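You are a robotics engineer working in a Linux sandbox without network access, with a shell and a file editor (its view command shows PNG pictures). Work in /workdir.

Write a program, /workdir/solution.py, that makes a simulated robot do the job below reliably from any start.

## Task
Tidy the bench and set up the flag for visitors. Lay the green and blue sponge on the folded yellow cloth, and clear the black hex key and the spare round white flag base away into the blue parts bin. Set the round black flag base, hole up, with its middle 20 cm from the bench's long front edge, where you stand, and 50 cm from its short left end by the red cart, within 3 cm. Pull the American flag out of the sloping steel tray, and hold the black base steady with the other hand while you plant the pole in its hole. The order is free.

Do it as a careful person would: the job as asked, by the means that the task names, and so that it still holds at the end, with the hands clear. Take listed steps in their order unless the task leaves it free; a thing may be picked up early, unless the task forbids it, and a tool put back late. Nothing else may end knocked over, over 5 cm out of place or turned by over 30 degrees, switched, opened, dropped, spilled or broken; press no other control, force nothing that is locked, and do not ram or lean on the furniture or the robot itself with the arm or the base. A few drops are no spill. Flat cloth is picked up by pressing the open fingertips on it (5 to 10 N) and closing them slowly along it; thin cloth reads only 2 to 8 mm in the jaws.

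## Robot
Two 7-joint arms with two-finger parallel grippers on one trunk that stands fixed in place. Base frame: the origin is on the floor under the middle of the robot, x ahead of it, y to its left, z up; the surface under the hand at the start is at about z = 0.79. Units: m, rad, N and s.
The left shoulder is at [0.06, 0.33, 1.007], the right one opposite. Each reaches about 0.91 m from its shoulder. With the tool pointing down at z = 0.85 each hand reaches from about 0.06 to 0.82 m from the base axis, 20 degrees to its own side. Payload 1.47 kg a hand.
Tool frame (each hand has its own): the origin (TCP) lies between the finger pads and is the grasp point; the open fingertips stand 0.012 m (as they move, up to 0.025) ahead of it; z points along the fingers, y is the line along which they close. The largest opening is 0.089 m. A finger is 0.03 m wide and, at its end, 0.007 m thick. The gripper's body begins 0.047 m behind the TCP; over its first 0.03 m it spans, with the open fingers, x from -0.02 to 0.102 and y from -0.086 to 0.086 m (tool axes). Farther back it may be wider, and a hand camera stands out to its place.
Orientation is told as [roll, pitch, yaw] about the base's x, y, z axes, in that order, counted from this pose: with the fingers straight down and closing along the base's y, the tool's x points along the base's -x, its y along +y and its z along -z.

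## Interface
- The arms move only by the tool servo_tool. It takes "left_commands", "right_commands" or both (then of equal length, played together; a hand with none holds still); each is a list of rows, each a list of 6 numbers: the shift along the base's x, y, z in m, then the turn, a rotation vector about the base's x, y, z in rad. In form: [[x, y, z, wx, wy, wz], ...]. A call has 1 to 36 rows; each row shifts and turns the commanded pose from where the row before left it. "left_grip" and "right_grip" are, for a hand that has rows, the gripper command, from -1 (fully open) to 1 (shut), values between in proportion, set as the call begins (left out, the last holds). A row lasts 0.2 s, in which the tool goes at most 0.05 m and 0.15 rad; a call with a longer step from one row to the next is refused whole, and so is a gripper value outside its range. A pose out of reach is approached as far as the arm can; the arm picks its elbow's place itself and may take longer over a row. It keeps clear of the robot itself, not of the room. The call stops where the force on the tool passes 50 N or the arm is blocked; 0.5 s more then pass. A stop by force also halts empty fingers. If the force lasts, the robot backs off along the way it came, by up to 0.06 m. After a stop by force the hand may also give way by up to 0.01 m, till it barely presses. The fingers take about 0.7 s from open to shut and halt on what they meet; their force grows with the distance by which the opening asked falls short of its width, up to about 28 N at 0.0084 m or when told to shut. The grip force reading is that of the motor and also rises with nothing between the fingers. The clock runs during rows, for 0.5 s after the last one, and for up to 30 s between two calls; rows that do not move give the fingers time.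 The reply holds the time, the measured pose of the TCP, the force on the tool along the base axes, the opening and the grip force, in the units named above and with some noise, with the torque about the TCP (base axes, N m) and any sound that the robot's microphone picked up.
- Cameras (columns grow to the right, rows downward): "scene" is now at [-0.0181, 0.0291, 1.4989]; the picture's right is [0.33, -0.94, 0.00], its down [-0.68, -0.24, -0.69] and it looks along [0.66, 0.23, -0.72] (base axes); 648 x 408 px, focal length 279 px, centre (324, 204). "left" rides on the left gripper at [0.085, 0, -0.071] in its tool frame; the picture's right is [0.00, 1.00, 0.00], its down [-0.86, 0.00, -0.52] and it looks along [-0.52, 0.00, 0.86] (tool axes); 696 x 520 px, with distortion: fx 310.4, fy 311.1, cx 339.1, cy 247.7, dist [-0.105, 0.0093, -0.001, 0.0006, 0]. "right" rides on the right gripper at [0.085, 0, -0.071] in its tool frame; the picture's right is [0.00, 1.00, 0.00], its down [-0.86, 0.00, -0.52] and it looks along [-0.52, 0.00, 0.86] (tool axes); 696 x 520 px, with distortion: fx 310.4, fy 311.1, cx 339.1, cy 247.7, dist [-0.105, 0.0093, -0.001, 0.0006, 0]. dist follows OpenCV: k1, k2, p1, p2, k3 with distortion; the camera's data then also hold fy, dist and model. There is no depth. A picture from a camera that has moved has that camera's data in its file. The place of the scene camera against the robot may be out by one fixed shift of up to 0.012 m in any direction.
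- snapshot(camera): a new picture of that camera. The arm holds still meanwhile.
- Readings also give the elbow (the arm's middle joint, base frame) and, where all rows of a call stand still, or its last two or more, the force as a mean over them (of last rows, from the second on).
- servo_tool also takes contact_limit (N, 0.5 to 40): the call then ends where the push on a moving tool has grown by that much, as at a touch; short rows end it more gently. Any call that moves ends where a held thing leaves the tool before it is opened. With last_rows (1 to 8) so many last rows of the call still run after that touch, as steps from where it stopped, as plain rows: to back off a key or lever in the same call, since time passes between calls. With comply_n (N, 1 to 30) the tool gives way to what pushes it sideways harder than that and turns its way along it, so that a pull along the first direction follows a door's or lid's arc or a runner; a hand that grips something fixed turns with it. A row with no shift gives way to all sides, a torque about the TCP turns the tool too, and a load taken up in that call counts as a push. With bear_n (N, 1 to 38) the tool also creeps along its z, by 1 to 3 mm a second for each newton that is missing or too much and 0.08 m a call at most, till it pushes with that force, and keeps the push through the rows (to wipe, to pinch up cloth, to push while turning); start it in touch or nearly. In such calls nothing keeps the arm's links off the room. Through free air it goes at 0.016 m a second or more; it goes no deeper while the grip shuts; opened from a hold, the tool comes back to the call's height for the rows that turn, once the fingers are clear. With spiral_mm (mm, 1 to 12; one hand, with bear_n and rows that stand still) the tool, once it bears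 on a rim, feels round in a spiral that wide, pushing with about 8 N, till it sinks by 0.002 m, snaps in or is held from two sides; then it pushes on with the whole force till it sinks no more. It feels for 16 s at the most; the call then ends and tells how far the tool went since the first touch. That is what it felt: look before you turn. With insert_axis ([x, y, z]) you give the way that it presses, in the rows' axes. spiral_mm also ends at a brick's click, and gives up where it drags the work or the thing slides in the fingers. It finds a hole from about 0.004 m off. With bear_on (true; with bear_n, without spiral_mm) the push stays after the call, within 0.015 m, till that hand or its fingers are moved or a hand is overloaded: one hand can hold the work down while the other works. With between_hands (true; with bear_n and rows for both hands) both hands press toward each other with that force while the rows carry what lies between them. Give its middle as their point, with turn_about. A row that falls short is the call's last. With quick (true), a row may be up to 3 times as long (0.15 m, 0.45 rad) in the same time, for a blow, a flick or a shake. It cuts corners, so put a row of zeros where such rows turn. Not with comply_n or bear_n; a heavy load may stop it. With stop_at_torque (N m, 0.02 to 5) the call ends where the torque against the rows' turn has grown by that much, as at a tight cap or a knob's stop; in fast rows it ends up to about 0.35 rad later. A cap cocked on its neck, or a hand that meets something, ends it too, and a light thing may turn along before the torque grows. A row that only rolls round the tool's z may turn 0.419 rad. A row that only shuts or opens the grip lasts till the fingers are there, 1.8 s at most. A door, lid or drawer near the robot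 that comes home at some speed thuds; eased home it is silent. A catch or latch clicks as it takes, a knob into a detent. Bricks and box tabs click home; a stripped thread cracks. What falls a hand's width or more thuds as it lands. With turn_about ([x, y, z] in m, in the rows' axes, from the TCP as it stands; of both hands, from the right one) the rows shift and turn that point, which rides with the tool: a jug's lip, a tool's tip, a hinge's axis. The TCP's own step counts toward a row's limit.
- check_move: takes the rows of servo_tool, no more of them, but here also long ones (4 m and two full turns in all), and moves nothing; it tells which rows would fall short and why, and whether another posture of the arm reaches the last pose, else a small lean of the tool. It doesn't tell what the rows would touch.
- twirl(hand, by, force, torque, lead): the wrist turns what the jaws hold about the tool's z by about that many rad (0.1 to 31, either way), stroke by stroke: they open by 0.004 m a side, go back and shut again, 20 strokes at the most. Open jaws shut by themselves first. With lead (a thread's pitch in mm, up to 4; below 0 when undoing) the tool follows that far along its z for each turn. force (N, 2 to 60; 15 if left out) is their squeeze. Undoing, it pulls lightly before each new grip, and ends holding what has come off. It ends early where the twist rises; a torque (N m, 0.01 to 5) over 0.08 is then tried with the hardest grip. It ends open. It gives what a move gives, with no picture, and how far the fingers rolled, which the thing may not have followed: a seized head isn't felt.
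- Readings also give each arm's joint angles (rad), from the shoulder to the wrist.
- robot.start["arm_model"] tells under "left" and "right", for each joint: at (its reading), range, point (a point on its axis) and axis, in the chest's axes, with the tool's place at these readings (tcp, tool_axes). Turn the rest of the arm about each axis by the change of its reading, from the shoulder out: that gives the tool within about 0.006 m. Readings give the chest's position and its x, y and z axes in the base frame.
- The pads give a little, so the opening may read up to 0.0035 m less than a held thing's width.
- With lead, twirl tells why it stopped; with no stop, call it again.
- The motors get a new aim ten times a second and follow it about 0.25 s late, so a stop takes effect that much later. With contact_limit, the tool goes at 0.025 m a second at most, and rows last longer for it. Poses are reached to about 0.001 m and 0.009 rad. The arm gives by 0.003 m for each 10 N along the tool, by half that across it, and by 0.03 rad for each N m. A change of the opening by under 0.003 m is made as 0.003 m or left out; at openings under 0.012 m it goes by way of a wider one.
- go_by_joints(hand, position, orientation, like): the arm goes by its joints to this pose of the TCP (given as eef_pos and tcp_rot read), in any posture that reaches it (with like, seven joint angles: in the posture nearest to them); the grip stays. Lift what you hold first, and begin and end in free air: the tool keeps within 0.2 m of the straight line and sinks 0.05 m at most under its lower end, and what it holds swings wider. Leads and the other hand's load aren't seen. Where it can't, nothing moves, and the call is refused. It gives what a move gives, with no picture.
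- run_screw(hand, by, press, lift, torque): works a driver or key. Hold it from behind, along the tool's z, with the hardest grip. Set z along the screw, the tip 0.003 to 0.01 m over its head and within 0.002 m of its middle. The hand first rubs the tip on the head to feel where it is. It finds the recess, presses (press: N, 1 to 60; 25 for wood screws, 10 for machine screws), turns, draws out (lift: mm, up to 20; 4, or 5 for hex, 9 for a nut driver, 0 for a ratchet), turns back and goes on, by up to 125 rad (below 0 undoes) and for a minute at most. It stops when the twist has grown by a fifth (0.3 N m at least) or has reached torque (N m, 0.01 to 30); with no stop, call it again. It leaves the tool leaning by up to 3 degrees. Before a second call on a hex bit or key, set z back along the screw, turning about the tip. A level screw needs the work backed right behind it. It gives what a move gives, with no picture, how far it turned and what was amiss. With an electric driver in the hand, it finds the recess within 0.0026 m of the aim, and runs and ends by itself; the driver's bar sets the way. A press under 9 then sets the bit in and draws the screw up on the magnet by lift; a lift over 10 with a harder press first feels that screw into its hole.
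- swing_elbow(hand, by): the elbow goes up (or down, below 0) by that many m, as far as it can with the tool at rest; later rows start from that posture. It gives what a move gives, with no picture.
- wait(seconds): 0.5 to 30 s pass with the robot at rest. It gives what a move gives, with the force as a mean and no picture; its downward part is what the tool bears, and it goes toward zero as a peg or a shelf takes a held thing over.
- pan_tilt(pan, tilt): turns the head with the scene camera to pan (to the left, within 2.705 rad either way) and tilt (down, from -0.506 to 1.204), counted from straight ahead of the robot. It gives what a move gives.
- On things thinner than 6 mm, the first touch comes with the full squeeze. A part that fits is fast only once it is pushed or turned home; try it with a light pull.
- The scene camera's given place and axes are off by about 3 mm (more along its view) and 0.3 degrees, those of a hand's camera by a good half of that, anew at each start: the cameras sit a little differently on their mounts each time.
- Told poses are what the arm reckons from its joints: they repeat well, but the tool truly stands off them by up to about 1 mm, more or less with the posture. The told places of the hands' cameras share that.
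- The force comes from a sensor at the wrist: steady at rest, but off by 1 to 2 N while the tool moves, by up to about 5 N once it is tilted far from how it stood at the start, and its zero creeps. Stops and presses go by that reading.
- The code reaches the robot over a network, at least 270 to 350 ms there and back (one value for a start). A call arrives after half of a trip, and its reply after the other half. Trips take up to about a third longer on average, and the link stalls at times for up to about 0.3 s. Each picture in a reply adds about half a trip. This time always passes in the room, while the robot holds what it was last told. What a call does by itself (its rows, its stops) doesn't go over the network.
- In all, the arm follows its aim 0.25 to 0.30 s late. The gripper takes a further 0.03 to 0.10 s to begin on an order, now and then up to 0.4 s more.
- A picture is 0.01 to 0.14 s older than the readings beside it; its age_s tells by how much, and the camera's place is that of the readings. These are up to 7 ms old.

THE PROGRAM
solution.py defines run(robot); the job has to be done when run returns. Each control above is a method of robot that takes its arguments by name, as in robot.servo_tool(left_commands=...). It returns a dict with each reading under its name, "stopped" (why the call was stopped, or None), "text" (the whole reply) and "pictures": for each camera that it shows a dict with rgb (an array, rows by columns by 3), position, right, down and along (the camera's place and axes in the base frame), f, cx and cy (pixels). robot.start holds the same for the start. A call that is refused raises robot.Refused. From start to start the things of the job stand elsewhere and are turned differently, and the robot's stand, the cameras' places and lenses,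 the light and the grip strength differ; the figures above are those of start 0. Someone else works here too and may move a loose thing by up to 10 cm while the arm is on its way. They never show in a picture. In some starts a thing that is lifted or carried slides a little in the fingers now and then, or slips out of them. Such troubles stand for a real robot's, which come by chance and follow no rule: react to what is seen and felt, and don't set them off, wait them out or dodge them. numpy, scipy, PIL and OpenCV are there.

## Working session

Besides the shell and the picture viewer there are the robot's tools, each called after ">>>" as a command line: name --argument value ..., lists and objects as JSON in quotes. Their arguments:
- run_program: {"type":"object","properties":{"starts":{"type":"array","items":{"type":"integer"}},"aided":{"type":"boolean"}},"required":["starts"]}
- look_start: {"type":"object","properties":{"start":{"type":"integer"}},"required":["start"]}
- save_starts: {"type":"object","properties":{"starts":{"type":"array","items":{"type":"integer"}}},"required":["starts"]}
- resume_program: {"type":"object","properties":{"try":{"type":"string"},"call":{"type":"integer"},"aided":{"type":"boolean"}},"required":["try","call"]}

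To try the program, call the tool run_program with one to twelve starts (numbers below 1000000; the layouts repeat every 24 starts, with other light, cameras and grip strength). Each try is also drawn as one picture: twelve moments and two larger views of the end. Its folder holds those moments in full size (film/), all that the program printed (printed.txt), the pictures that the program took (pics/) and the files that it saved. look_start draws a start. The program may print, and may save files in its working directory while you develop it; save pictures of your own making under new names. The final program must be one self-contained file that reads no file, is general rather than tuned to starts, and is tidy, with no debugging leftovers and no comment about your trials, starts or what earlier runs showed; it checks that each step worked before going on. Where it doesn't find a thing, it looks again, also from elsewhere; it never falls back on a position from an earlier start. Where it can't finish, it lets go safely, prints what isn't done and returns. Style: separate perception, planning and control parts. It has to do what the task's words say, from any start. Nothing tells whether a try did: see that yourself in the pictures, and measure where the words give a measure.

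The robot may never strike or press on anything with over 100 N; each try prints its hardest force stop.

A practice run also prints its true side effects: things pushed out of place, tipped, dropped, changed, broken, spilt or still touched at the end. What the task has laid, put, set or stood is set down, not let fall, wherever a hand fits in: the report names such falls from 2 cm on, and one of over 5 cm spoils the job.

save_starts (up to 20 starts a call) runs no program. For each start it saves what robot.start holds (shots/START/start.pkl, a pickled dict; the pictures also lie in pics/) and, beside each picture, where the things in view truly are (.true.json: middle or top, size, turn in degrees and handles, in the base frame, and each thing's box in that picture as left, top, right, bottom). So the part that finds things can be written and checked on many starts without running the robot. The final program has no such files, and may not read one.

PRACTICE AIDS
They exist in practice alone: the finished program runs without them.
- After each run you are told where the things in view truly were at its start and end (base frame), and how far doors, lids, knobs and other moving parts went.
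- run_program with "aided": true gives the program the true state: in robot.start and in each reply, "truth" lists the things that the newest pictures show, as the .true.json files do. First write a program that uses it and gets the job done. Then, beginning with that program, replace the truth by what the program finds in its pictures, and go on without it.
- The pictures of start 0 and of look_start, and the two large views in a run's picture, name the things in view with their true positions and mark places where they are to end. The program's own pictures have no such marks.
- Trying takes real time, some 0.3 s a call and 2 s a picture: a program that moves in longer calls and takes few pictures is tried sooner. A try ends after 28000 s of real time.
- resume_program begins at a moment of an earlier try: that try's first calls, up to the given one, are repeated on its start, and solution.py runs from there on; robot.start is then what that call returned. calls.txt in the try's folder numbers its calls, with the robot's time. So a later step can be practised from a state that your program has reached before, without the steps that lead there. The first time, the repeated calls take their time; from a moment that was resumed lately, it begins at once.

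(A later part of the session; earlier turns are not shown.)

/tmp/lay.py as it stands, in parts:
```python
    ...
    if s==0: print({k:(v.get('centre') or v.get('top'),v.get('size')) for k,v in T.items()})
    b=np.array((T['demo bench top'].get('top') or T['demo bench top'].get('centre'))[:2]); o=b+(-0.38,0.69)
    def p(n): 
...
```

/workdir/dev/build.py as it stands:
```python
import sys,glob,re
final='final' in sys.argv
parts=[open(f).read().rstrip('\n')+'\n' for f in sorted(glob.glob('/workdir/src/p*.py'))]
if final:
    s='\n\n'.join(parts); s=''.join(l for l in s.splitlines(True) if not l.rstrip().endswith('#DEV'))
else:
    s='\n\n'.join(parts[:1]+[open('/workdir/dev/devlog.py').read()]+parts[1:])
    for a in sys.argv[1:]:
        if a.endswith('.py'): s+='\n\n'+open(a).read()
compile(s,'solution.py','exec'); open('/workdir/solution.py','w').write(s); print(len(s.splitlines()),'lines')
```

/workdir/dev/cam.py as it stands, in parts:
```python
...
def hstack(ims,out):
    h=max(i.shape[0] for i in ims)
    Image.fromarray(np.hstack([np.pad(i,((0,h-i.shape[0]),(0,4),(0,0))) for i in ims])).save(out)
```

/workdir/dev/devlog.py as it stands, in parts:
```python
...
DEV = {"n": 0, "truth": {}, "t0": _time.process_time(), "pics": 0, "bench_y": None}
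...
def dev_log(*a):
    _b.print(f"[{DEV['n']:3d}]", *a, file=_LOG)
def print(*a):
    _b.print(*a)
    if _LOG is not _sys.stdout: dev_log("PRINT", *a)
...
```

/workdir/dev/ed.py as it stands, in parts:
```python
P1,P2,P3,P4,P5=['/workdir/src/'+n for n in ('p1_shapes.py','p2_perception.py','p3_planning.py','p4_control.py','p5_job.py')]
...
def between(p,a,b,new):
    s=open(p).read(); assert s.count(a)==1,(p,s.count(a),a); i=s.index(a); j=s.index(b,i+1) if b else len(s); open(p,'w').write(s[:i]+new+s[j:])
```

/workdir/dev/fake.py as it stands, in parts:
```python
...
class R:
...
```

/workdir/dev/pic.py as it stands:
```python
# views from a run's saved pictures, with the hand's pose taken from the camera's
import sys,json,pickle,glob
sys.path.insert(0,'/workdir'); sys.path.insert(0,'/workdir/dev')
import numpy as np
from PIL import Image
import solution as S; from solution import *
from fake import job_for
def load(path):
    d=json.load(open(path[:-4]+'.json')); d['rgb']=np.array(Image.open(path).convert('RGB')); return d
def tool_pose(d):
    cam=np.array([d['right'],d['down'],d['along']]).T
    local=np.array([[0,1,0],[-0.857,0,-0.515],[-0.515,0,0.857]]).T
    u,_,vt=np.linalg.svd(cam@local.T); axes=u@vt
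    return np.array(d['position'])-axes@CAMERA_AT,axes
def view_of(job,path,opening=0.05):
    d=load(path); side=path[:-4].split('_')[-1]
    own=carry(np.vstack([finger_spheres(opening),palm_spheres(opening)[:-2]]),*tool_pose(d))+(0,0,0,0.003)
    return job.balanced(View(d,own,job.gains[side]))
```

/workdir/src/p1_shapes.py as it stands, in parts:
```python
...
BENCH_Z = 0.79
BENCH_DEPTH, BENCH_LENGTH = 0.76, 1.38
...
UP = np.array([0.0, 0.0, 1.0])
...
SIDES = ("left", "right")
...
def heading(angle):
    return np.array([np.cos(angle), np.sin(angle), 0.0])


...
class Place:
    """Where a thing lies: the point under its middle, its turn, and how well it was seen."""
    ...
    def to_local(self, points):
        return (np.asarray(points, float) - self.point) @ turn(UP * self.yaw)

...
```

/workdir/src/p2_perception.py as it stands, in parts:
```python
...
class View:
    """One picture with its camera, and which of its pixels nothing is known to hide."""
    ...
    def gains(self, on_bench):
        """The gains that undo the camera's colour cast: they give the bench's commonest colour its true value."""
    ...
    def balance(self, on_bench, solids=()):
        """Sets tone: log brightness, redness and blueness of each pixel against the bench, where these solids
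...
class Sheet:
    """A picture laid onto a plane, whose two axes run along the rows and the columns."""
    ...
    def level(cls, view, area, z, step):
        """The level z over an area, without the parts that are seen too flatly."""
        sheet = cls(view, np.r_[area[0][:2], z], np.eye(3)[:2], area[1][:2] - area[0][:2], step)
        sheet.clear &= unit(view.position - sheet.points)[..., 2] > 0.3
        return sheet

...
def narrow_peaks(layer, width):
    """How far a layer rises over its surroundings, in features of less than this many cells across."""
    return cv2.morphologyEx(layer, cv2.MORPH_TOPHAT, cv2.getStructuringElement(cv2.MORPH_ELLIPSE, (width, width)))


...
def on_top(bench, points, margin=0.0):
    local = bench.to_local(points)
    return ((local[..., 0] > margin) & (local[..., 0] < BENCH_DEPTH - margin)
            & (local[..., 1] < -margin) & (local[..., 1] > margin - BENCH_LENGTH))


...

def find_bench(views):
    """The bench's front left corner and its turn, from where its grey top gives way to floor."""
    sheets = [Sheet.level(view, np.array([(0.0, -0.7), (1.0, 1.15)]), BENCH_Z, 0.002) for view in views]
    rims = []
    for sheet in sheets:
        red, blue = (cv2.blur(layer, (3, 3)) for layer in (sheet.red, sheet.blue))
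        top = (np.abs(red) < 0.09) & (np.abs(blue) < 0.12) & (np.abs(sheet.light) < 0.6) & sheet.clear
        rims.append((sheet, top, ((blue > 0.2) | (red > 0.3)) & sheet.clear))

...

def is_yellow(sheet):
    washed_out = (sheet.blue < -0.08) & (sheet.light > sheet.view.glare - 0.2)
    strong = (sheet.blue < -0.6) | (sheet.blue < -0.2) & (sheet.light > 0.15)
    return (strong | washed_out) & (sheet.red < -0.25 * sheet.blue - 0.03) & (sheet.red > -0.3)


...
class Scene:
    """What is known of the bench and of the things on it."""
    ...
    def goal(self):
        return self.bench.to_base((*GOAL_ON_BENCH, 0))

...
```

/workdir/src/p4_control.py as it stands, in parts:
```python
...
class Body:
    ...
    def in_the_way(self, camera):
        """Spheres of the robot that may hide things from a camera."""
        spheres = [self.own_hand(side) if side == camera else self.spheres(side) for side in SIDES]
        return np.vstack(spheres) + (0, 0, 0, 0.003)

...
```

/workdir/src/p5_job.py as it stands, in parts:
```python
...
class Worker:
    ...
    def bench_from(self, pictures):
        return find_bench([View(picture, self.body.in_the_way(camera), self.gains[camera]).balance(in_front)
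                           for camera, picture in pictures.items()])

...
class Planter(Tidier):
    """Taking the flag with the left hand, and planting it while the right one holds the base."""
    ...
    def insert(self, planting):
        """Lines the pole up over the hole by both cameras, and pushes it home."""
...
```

View /tmp/m.png

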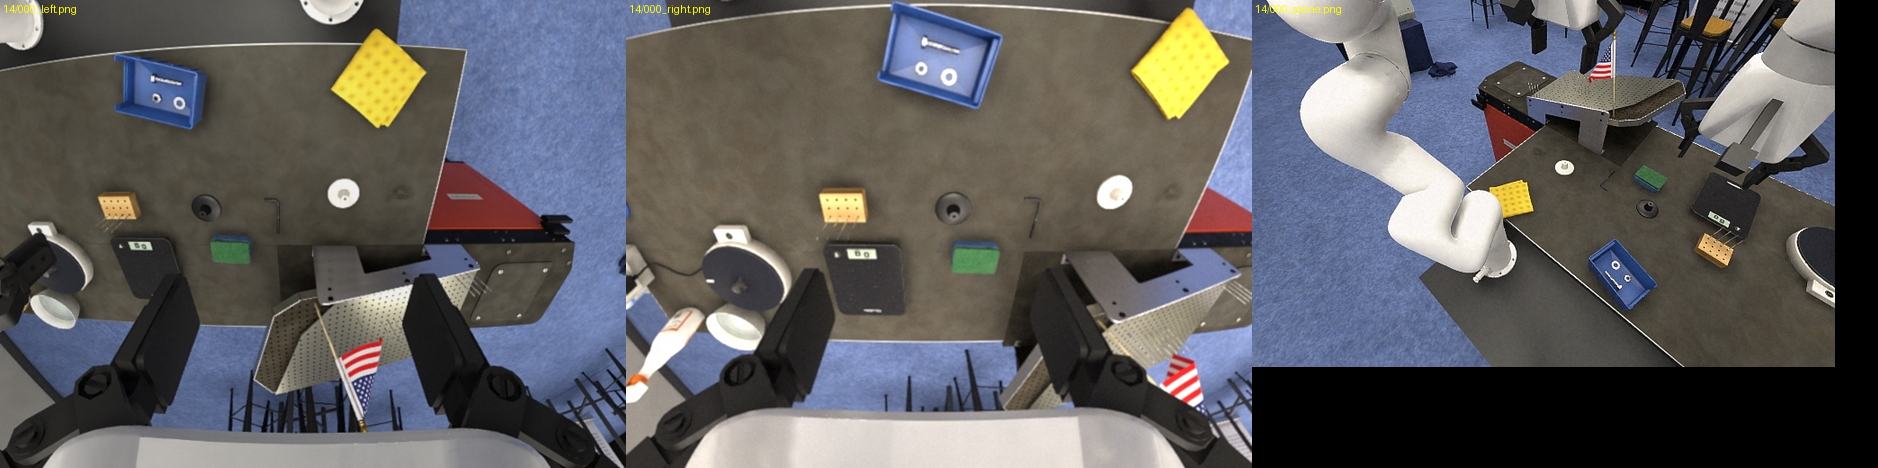

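```bash
cd /workdir && sed -i "s/T\['demo bench top'\].get('top') or T\['demo bench top'\].get('centre')/T['demo bench'].get('top') or T['demo bench'].get('centre')/; /if s==0/d" /tmp/lay.py && python3 /tmp/lay.py
```

```text
 0 org [0.31 0.53] | bin  0.05 -0.43   -3 | cloth  0.17 -0.23 | sp  0.40 -0.36 | key  0.31 -0.40 | wh  0.34 -0.20 | bl  0.36 -0.52 | blk None | sc None
 1 org [0.31 0.43] | bin  0.07 -0.57  100 | cloth  0.13 -0.14 | sp  0.45 -0.40 | key  0.19 -0.34 | wh  0.35 -0.14 | bl  0.33 -0.55 | blk None | sc None
 2 org [0.21 0.73] | bin  0.09 -0.33  107 | cloth  0.19 -0.12 | sp  0.54 -0.43 | key  0.33 -0.29 | wh  0.33 -0.14 | bl  0.30 -0.59 | blk None | sc None
 3 org [0.31 0.43] | bin  0.07 -0.56 -100 | cloth  0.07 -0.12 | sp  0.42 -0.35 | key  0.14 -0.30 | wh  0.32 -0.23 | bl  0.35 -0.56 | blk None | sc None
 4 org [0.36 0.68] | bin  0.07 -0.37   91 | cloth  0.08 -0.21 | sp  0.40 -0.43 | key  0.27 -0.28 | wh  0.30 -0.15 | bl  0.31 -0.56 | blk None | sc None
 5 org [0.26 0.68] | bin  0.08 -0.44  159 | cloth  0.06 -0.11 | sp  0.54 -0.49 | key  0.21 -0.17 | wh  0.32 -0.20 | bl  0.35 -0.50 | blk None | sc None
 6 org [0.31 0.53] | bin  0.06 -0.37  143 | cloth  0.15 -0.11 | sp  0.30 -0.36 | key  0.20 -0.29 | wh  0.35 -0.21 | bl  0.33 -0.48 | blk None | sc None
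 7 org [0.31 0.53] | bin  0.06 -0.51   11 | cloth  0.09 -0.07 | sp  0.21 -0.53 | key  0.09 -0.23 | wh  0.37 -0.15 | bl  0.38 -0.56 | blk None | sc None
 8 org [0.31 0.43] | bin  0.07 -0.52    8 | cloth  0.07 -0.18 | sp  0.46 -0.55 | key  0.41 -0.29 | wh  0.33 -0.16 | bl  0.33 -0.59 | blk None | sc None
 9 org [0.26 0.48] | bin  0.09 -0.65  -63 | cloth  0.27 -0.08 | sp  0.52 -0.45 | key  0.11 -0.24 | wh  0.32 -0.23 | bl  0.35 -0.56 | blk None | sc None
10 org [0.41 0.43] | bin  0.09 -0.48   -4 | cloth  0.11 -0.07 | sp  0.40 -0.30 | key  0.23 -0.35 | wh  0.37 -0.15 | bl  0.34 -0.59 | blk None | sc None
11 org [0.26 0.48] | bin  0.06 -0.57   37 | cloth  0.14 -0.14 | sp  0.31 -0.64 | key  0.40 -0.45 | wh  0.35 -0.15 | bl  0.30 -0.40 | blk None | sc None
12 org [0.21 0.73] | bin  0.04 -0.42 -178 | cloth  0.07 -0.23 | sp  0.17 -0.40 | key  0.34 -0.32 | wh  0.33 -0.19 | bl  0.35 -0.52 | blk None | sc None
13 org [0.21 0.53] | bin  0.06 -0.33   -7 | cloth  0.09 -0.10 | sp  0.43 -0.48 | key  0.17 -0.36 | wh  0.35 -0.23 | bl  0.32 -0.62 | blk None | sc None
14 org [0.16 0.58] | bin  0.07 -0.57  -16 | cloth  0.06 -0.16 | sp  0.44 -0.48 | key  0.36 -0.38 | wh  0.30 -0.21 | bl  0.33 -0.53 | blk None | sc None
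15 org [0.21 0.43] | bin  0.21 -0.63    0 | cloth  0.13 -0.16 | sp  0.20 -0.45 | key  0.04 -0.33 | wh  0.34 -0.22 | bl  0.33 -0.62 | blk None | sc None
16 org [0.26 0.48] | bin  0.06 -0.49 -149 | cloth  0.13 -0.10 | sp  0.52 -0.45 | key  0.19 -0.26 | wh  0.28 -0.16 | bl  0.31 -0.47 | blk None | sc None
17 org [0.31 0.33] | bin  0.15 -0.65 -108 | cloth  0.14 -0.32 | sp  0.48 -0.51 | key  0.33 -0.38 | wh  0.29 -0.15 | bl  0.34 -0.60 | blk None | sc None
18 org [0.26 0.58] | bin  0.09 -0.51  169 | cloth  0.16 -0.12 | sp  0.35 -0.33 | key  0.14 -0.35 | wh  0.34 -0.18 | bl  0.30 -0.47 | blk None | sc None
19 org [0.31 0.43] | bin  0.06 -0.38  -94 | cloth  0.08 -0.15 | sp  0.47 -0.45 | key  0.21 -0.30 | wh  0.29 -0.16 | bl  0.31 -0.49 | blk None | sc None
20 org [0.36 0.38] | bin  0.07 -0.60 -104 | cloth  0.07 -0.22 | sp  0.23 -0.19 | key  0.10 -0.44 | wh  0.35 -0.19 | bl  0.35 -0.54 | blk None | sc None
21 org [0.36 0.38] | bin  0.08 -0.57   20 | cloth  0.08 -0.11 | sp  0.38 -0.52 | key  0.20 -0.35 | wh  0.34 -0.20 | bl  0.35 -0.64 | blk None | sc None
22 org [0.41 0.53] | bin  0.05 -0.50  -84 | cloth  0.06 -0.11 | sp  0.40 -0.42 | key  0.23 -0.38 | wh  0.29 -0.18 | bl  0.33 -0.56 | blk None | sc None
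23 org [0.31 0.33] | bin  0.07 -0.48 -167 | cloth  0.09 -0.18 | sp  0.47 -0.48 | key  0.36 -0.34 | wh  0.35 -0.22 | bl  0.32 -0.57 | blk None | sc None
```

>>> save_starts --starts '[36,37,38,39,40,41,42,43,44,45,46,47,62,86,110,134,158,182,206,230]'

```text
shots/36: start.pkl, pics/000_scene.true.json, pics/000_right.true.json, pics/000_left.true.json
shots/37: start.pkl, pics/000_scene.true.json, pics/000_right.true.json, pics/000_left.true.json
shots/38: start.pkl, pics/000_scene.true.json, pics/000_right.true.json, pics/000_left.true.json
shots/39: start.pkl, pics/000_scene.true.json, pics/000_right.true.json, pics/000_left.true.json
shots/40: start.pkl, pics/000_scene.true.json, pics/000_right.true.json, pics/000_left.true.json
shots/41: start.pkl, pics/000_scene.true.json, pics/000_right.true.json, pics/000_left.true.json
shots/42: start.pkl, pics/000_scene.true.json, pics/000_right.true.json, pics/000_left.true.json
shots/43: start.pkl, pics/000_scene.true.json, pics/000_right.true.json, pics/000_left.true.json
shots/44: start.pkl, pics/000_scene.true.json, pics/000_right.true.json, pics/000_left.true.json
shots/45: start.pkl, pics/000_scene.true.json, pics/000_right.true.json, pics/000_left.true.json
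shots/46: start.pkl, pics/000_scene.true.json, pics/000_right.true.json, pics/000_left.true.json
shots/47: start.pkl, pics/000_scene.true.json, pics/000_right.true.json, pics/000_left.true.json
shots/62: start.pkl, pics/000_scene.true.json, pics/000_right.true.json, pics/000_left.true.json
shots/86: start.pkl, pics/000_scene.true.json, pics/000_right.true.json, pics/000_left.true.json
shots/110: start.pkl, pics/000_scene.true.json, pics/000_right.true.json, pics/000_left.true.json
shots/134: start.pkl, pics/000_scene.true.json, pics/000_right.true.json, pics/000_left.true.json
shots/158: start.pkl, pics/000_scene.true.json, pics/000_right.true.json, pics/000_left.true.json
shots/182: start.pkl, pics/000_scene.true.json, pics/000_right.true.json, pics/000_left.true.json
shots/206: start.pkl, pics/000_scene.true.json, pics/000_right.true.json, pics/000_left.true.json
shots/230: start.pkl, pics/000_scene.true.json, pics/000_right.true.json, pics/000_left.true.json
```

>>> save_starts --starts '[60,61,63,64,65,66,67,68,69,70,71,84,85,87,88,89,90,91,92,93]'

```text
shots/60: start.pkl, pics/000_scene.true.json, pics/000_right.true.json, pics/000_left.true.json
shots/61: start.pkl, pics/000_scene.true.json, pics/000_right.true.json, pics/000_left.true.json
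shots/63: start.pkl, pics/000_scene.true.json, pics/000_right.true.json, pics/000_left.true.json
shots/64: start.pkl, pics/000_scene.true.json, pics/000_right.true.json, pics/000_left.true.json
shots/65: start.pkl, pics/000_scene.true.json, pics/000_right.true.json, pics/000_left.true.json
shots/66: start.pkl, pics/000_scene.true.json, pics/000_right.true.json, pics/000_left.true.json
shots/67: start.pkl, pics/000_scene.true.json, pics/000_right.true.json, pics/000_left.true.json
shots/68: start.pkl, pics/000_scene.true.json, pics/000_right.true.json, pics/000_left.true.json
shots/69: start.pkl, pics/000_scene.true.json, pics/000_right.true.json, pics/000_left.true.json
shots/70: start.pkl, pics/000_scene.true.json, pics/000_right.true.json, pics/000_left.true.json
shots/71: start.pkl, pics/000_scene.true.json, pics/000_right.true.json, pics/000_left.true.json
shots/84: start.pkl, pics/000_scene.true.json, pics/000_right.true.json, pics/000_left.true.json
shots/85: start.pkl, pics/000_scene.true.json, pics/000_right.true.json, pics/000_left.true.json
shots/87: start.pkl, pics/000_scene.true.json, pics/000_right.true.json, pics/000_left.true.json
shots/88: start.pkl, pics/000_scene.true.json, pics/000_right.true.json, pics/000_left.true.json
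shots/89: start.pkl, pics/000_scene.true.json, pics/000_right.true.json, pics/000_left.true.json
shots/90: start.pkl, pics/000_scene.true.json, pics/000_right.true.json, pics/000_left.true.json
shots/91: start.pkl, pics/000_scene.true.json, pics/000_right.true.json, pics/000_left.true.json
shots/92: start.pkl, pics/000_scene.true.json, pics/000_right.true.json, pics/000_left.true.json
shots/93: start.pkl, pics/000_scene.true.json, pics/000_right.true.json, pics/000_left.true.json
```

```bash
cd /workdir && cat > /tmp/t.py <<'E'
import sys,os; os.environ['DEVOUT']='1'; sys.path.insert(0,'/workdir/dev')
from pic import *
from fake import R
rows=[]
for s in (14,38,62,12,15):
    r=R(); r.start=pickle.load(open(f'/workdir/shots/{s}/start.pkl','rb')); j=Planter(r); row=[]
    for c in SIDES:
        v=View(r.start['pictures'][c],j.body.in_the_way(c),j.gains[c]).balance(in_front)
        sh=Sheet.level(v,np.array([(0.0,-0.7),(1.0,1.15)]),BENCH_Z,0.002)
        red,blue=(cv2.blur(l,(3,3)) for l in (sh.red,sh.blue))
        top=(np.abs(red)<0.09)&(np.abs(blue)<0.12)&(np.abs(sh.light)<0.6)&sh.clear
        fl=((blue>0.2)|(red>0.3))&sh.clear
        trim=(narrow_peaks(sh.light,7)>0.3)&sh.clear
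        im=np.zeros(top.shape+(3,),np.uint8); im[top]=(90,90,90); im[fl]=(0,0,160); im[trim]=(255,255,0); im[~sh.clear]=(40,0,0)
        row.append(im[::-1,::-1])
    rows.append(np.hstack(row))
Image.fromarray(np.vstack(rows)).resize((1480,2000)).save('/tmp/m.png')
E
python3 /tmp/t.py
```

```text
(no output)
```

View /tmp/m.png

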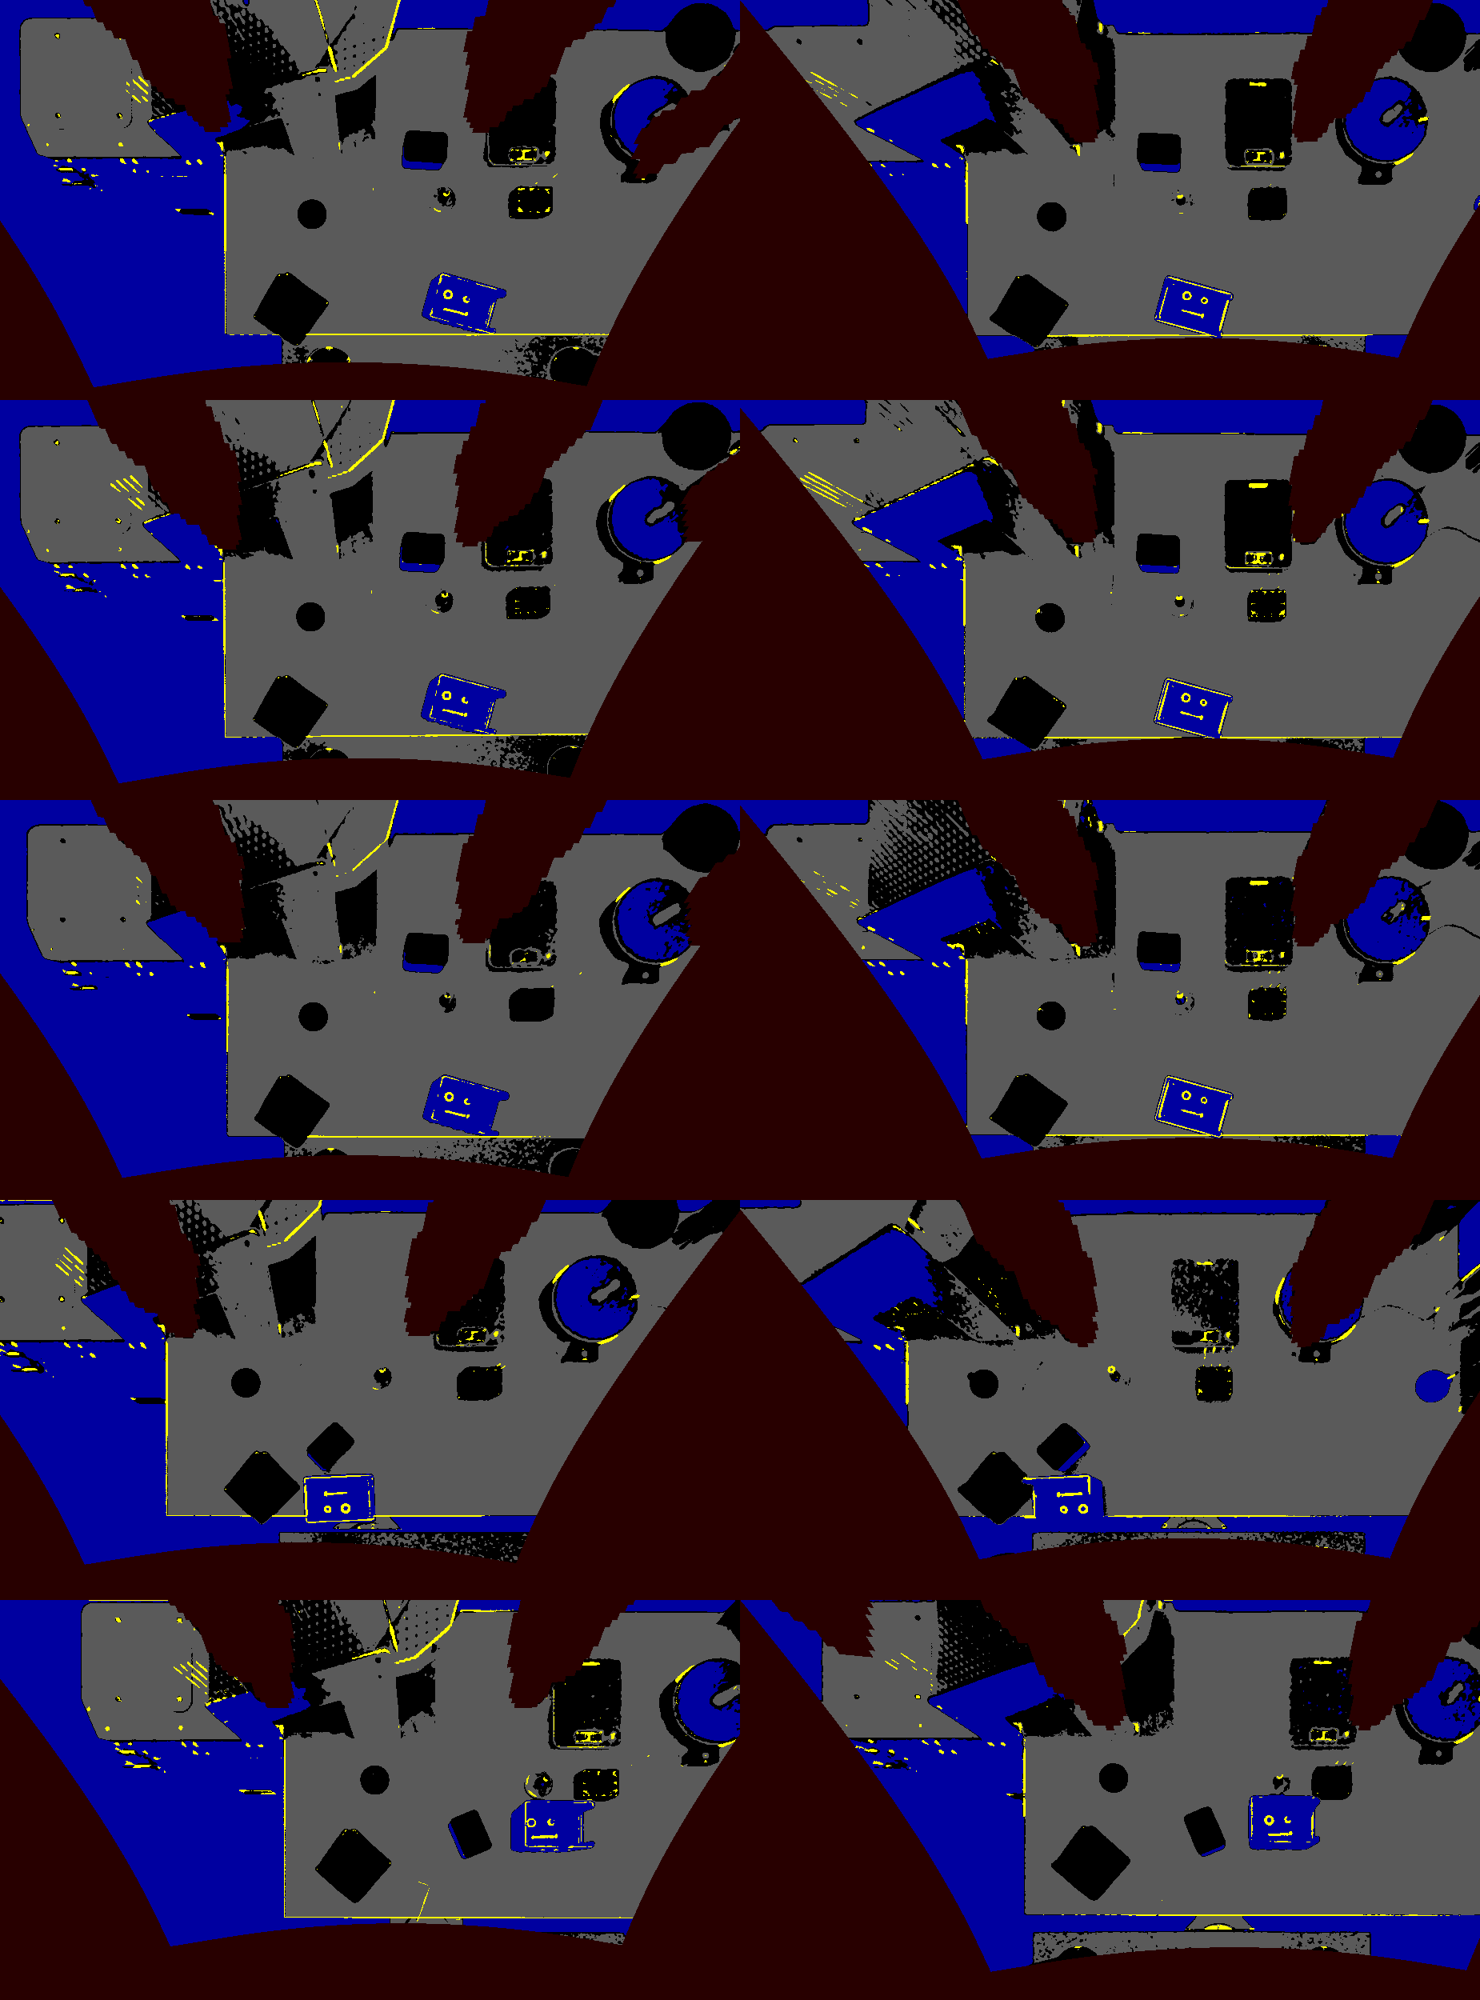

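```bash
cd /workdir && cat dev/ed.py && python3 - <<'E'
import sys; sys.path.insert(0,'dev')
from ed import *
between(P2,'def find_bench(views):','def is_yellow(sheet):','''def bench_masks(sheet):
    """Which cells look like the bench's grey top, like the floor or the cart, and like the top's bright trim."""
    red, blue = (cv2.blur(layer, (3, 3)) for layer in (sheet.red, sheet.blue))
    masks = ((np.abs(red) < 0.09) & (np.abs(blue) < 0.12) & (np.abs(sheet.light) < 0.6),
             (blue > 0.2) | (red > 0.3), narrow_peaks(sheet.light, 7) > 0.3)
    return [mask & sheet.clear for mask in masks]


def find_bench(views):
    """The bench's front left corner and its turn, from where its top ends in trim or gives way to floor.
    None unless both edges are seen, with the top behind them."""
    sheets = [Sheet.level(view, np.array([(0.0, -0.7), (1.0, 1.15)]), BENCH_Z, 0.002) for view in views]
    points = np.hstack([sheet.points for sheet in sheets])
    clear, top, floor, trim = (np.hstack(masks) for masks in zip(*([s.clear, *bench_masks(s)] for s in sheets)))

    def edge_points(outward):
        def holds(mask, *steps):
            return np.all([np.roll(mask, -step * np.array(outward), (0, 1)) for step in steps], 0)

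        ends = ~floor & holds(floor, 1, 3, 5) | trim & holds(~trim & ~floor, 1, 3, 5)
        return points[ends & holds(top, -4, -8, -14, -22)][:, :2]

    def strongest_line(points, angles):
        bins = np.arange(-1.5, 1.5, 0.002)
        votes = [np.convolve(np.histogram(points @ heading(a)[:2], bins)[0], np.ones(5), "same") for a in angles]
        i, j = np.unravel_index(np.argmax(votes), np.shape(votes))
        offsets = points @ heading(angles[i])[:2]
        near = np.abs(offsets - bins[j]) < 0.008
        return angles[i], offsets[near]

    yaw, front = strongest_line(edge_points((-1, 0)), np.radians(np.arange(-20, 20.1, 0.25)))
    _, left = strongest_line(edge_points((0, 1)), [yaw + np.pi / 2])
    if len(front) < 100 or len(left) < 50:
        return None
    corner = (np.median(front) + 0.002) * heading(yaw) + (np.median(left) - 0.002) * heading(yaw + np.pi / 2)
    bench = Place(corner + UP * BENCH_Z, yaw)
    near_half = clear & on_top(bench, points) & (bench.to_local(points)[..., 0] < BENCH_DEPTH / 2)
    dev_log("bench fit", len(front), len(left), round(top[near_half].mean(), 2))  #DEV
    return bench if top[near_half].sum() > 0.65 * near_half.sum() else None


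''')
E
python3 dev/build.py; cat > dev/t_bench.py <<'E'
import sys,os; os.environ['DEVOUT']='1'
sys.path.insert(0,'/workdir/dev'); from fake import *
from builtins import print
L=[]; S.dev_log=lambda *a:L.append(a)
for s in sorted(map(int,os.listdir('/workdir/shots')))[int(sys.argv[1])::2]:
    L.clear(); r=R(); r.start=pickle.load(open(f'/workdir/shots/{s}/start.pkl','rb')); j=Planter(r)
    b=j.bench_from({c:r.start['pictures'][c] for c in SIDES})
    tb=[u for u in json.load(open(f'shots/{s}/pics/000_left.true.json'))['things'] if u['name']=='demo bench'][0]['top']
    e=b and (Scene(b).goal()[:2]-[tb[0]-.175,tb[1]+.185])*1e3
    print(s,s%24,*(['nan']*3 if b is None else [round(e[0],1),round(e[1],1),round(np.degrees(b.yaw),2)]),*(L[0][1:] if L else ['nan']*3),flush=True)
E
(python3 dev/t_bench.py 0 > /tmp/b0.txt & python3 dev/t_bench.py 1 > /tmp/b1.txt; wait); cat /tmp/b0.txt /tmp/b1.txt > /tmp/b.txt; python3 - <<'E'
import numpy as np
a=np.loadtxt('/tmp/b.txt'); np.set_printoptions(suppress=True,linewidth=200,precision=2)
print(len(a),'nan',a[np.isnan(a[:,2]),0]); print(np.nanmean(a[:,2:],0),np.nanstd(a[:,2:],0),np.nanmin(a[:,2:],0),np.nanmax(a[:,2:],0),sep='\n')
print(a[np.argsort(-np.hypot(a[:,2],a[:,3]))[:8]]); print(a[np.argsort(a[:,5])[:5]]); print(a[np.argsort(a[:,6])[:5]]); print(a[np.argsort(a[:,7])[:5]]); print(a[a[:,1]==14])
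E
```

```text
P1,P2,P3,P4,P5=['/workdir/src/'+n for n in ('p1_shapes.py','p2_perception.py','p3_planning.py','p4_control.py','p5_job.py')]
def sub(p,a,b):
    s=open(p).read(); assert s.count(a)==1,(p,s.count(a),a); open(p,'w').write(s.replace(a,b))
def between(p,a,b,new):
    s=open(p).read(); assert s.count(a)==1,(p,s.count(a),a); i=s.index(a); j=s.index(b,i+1) if b else len(s); open(p,'w').write(s[:i]+new+s[j:])
2788 lines
244 nan []
[  0.29  -0.93  -0.18 830.8  325.95   0.86]
[  1.83  27.52   0.16 116.96  92.09   0.02]
[  -4.   -428.     -0.5   313.    123.      0.82]
[   5.8    10.      0.25 1023.    451.      0.96]
[[ 508.      4.      0.   -428.      0.    961.    141.      0.96]
 [ 269.      5.      0.2    10.     -0.25  755.    138.      0.9 ]
 [ 198.      6.      0.     10.      0.    800.    191.      0.83]
 [ 368.      8.     -1.3     9.5    -0.25  720.    222.      0.86]
 [ 412.      4.     -2.      9.      0.    897.    214.      0.86]
 [ 220.      4.      4.      6.      0.    934.    322.      0.87]
 [   7.      7.      4.      6.      0.    759.    241.      0.86]
 [  69.     21.     -4.      6.      0.    761.    365.      0.84]]
[[315.     3.    -1.3    0.5   -0.5  313.   236.     0.88]
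 [158.    14.     1.     0.3   -0.25 382.   399.     0.86]
 [ 37.    13.     2.3    3.9   -0.25 419.   322.     0.87]
 [ 13.    13.     2.6    6.4   -0.25 498.   331.     0.87]
 [153.     9.     0.     2.     0.   527.   288.     0.86]]
[[389.     5.     1.    -0.2   -0.25 736.   123.     0.9 ]
 [197.     5.     1.5    6.    -0.25 892.   125.     0.91]
 [149.     5.     2.     2.     0.   888.   129.     0.91]
 [436.     4.    -2.     2.     0.   883.   130.     0.91]
 [365.     5.     1.6    2.    -0.25 895.   131.     0.91]]
[[ 92.    20.    -2.     2.     0.   665.   372.     0.82]
 [ 44.    20.    -2.8    1.9   -0.25 676.   420.     0.82]
 [ 65.    17.     1.1    3.3   -0.25 912.   425.     0.82]
 [ 39.    15.     2.     2.     0.   858.   397.     0.82]
 [ 15.    15.     2.     2.     0.   968.   440.     0.83]]
[[ 14.    14.     3.6   -0.6   -0.25 664.   395.     0.87]
 [ 38.    14.    -2.     2.     0.   633.   423.     0.87]
 [ 62.    14.     2.    -4.     0.   576.   425.     0.87]
 [ 86.    14.     0.     0.     0.   741.   425.     0.88]
 [134.    14.     2.     0.     0.   682.   446.     0.87]
 [182.    14.     2.     2.     0.   722.   438.     0.88]
 [230.    14.    -2.     2.     0.   676.   446.     0.87]
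 [110.    14.     1.4   -5.7   -0.5  637.   429.     0.87]
 [158.    14.     1.     0.3   -0.25 382.   399.     0.86]
 [206.    14.    -0.1    0.1   -0.25 703.   444.     0.87]]
```

```bash
cd /workdir && sed -i 's/for s in (14,38,62,12,15)/for s in (508,389,315)/; s/resize((1480,2000))/resize((1480,1200))/' /tmp/t.py && python3 /tmp/t.py
```

```text
(no output)
```

View /tmp/m.png

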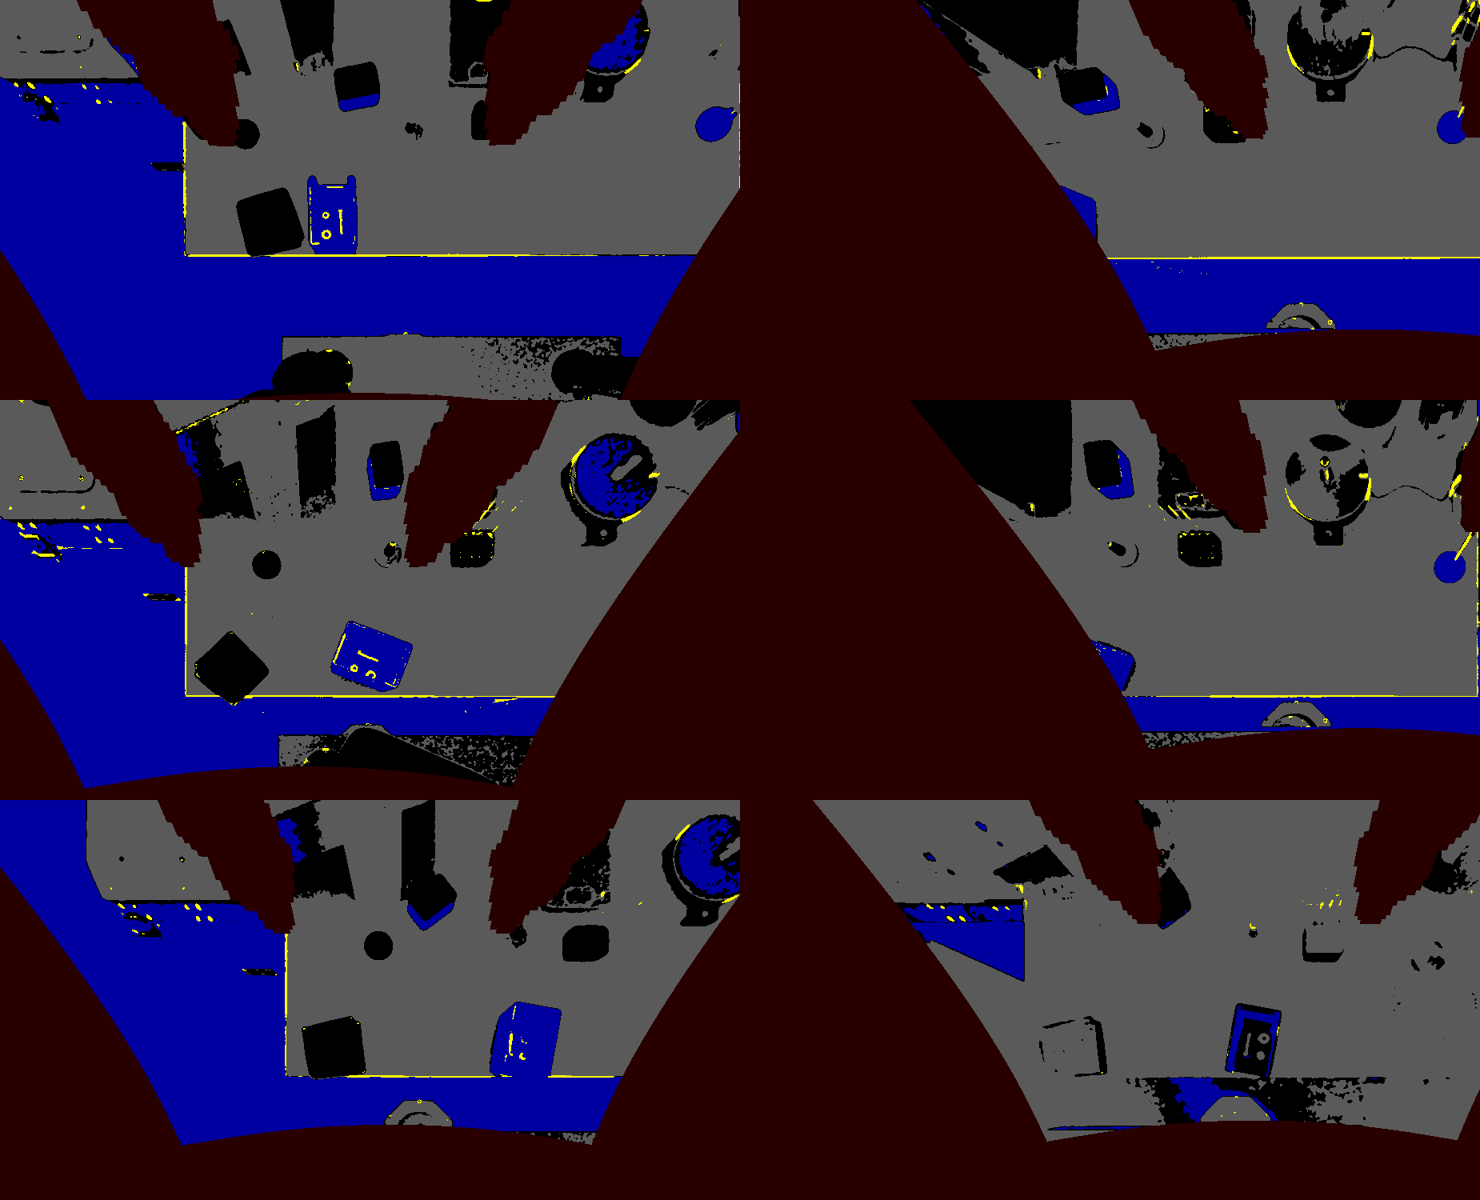

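```bash
cd /workdir && python3 - <<'E'
import sys; sys.path.insert(0,'dev')
from ed import *
between(P2,'def find_bench(views):','def is_yellow(sheet):','''def strongest_line(points, angles):
    """Of lines whose normals have these angles, the one with the most points: its angle and their offsets."""
    bins = np.arange(-1.5, 1.5, 0.002)
    votes = [np.convolve(np.histogram(points @ heading(a), bins)[0], np.ones(5), "same") for a in angles]
    i, j = np.unravel_index(np.argmax(votes), np.shape(votes))
    offsets = points @ heading(angles[i])
    return angles[i], offsets[np.abs(offsets - bins[j]) < 0.008]


def find_bench(views):
    """The bench's front left corner and its turn, from where its top ends in trim or gives way to floor.
    None unless both edges are seen, with the top behind them."""
    sheets = [Sheet.level(view, np.array([(0.0, -0.7), (1.0, 1.15)]), BENCH_Z, 0.002) for view in views]
    points = np.hstack([sheet.points for sheet in sheets])
    clear, top, floor, trim = (np.hstack(masks) for masks in zip(*([s.clear, *bench_masks(s)] for s in sheets)))

    def edge(outward):
        def holds(mask, *steps):
            return np.all([np.roll(mask, -step * np.array(outward), (0, 1)) for step in steps], 0)

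        ends = ~floor & holds(floor, 1, 3, 5) | trim & holds(~trim & ~floor, 1, 3, 5)
        return ends & holds(top, -4, -8, -14, -22)

    yaw, front = strongest_line(points[edge((-1, 0))], np.radians(np.arange(-20, 20.1, 0.25)))
    if len(front) < 100:
        return None
    depth, leftward = points @ heading(yaw) - np.median(front), points @ heading(yaw + np.pi / 2)
    near_half = clear & (depth > 0) & (depth < BENCH_DEPTH / 2)
    votes, bins = np.histogram(leftward[near_half], 200, weights=(top - 1.5 * floor)[near_half])
    end = bins[np.argmax(np.cumsum(votes))]
    _, left = strongest_line(points[edge((0, 1)) & (np.abs(leftward - end) < 0.04)], [yaw + np.pi / 2])
    dev_log("bench fit", len(front), len(left), round(top[near_half & (leftward < end)].mean(), 2))  #DEV
    if len(left) < 50 or top[near_half & (leftward < end)].mean() < 0.65:
        return None
    corner = (np.median(front) + 0.002) * heading(yaw) + (np.median(left) - 0.002) * heading(yaw + np.pi / 2)
    return Place(corner + UP * BENCH_Z, yaw)


''')
E
python3 dev/build.py; cat > /tmp/bs.py <<'E'
import numpy as np
a=np.loadtxt('/tmp/b.txt'); np.set_printoptions(suppress=True,linewidth=200,precision=2)
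print(len(a),'nan',a[np.isnan(a[:,2])]); print(np.nanmean(a[:,2:],0),np.nanstd(a[:,2:],0),np.nanmin(a[:,2:],0),np.nanmax(a[:,2:],0),sep='\n')
print(a[np.argsort(-np.hypot(a[:,2],a[:,3]))[:4]]); print(a[np.argsort(a[:,6])[:3]]); print(a[np.argsort(a[:,7])[:3]])
E
(python3 dev/t_bench.py 0 > /tmp/b0.txt & python3 dev/t_bench.py 1 > /tmp/b1.txt; wait); cat /tmp/b0.txt /tmp/b1.txt > /tmp/b.txt; python3 /tmp/bs.py
```

```text
2793 lines
244 nan []
[  0.29   0.84  -0.18 830.8  325.92   0.86]
[  1.83   2.59   0.16 116.96  92.14   0.02]
[ -4.    -6.2   -0.5  313.   123.     0.82]
[   5.8    10.      0.25 1023.    451.      0.91]
[[269.     5.     0.2   10.    -0.25 755.   138.     0.9 ]
 [198.     6.     0.    10.     0.   800.   191.     0.83]
 [368.     8.    -1.3    9.5   -0.25 720.   222.     0.86]
 [412.     4.    -2.     9.     0.   897.   214.     0.86]]
[[389.     5.     1.    -0.2   -0.25 736.   123.     0.9 ]
 [197.     5.     1.5    6.    -0.25 892.   125.     0.91]
 [149.     5.     2.     2.     0.   888.   129.     0.91]]
[[ 68.    20.    -4.    -2.     0.   745.   430.     0.82]
 [ 92.    20.    -2.     2.     0.   665.   372.     0.82]
 [ 44.    20.    -2.8    1.9   -0.25 676.   420.     0.82]]
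```

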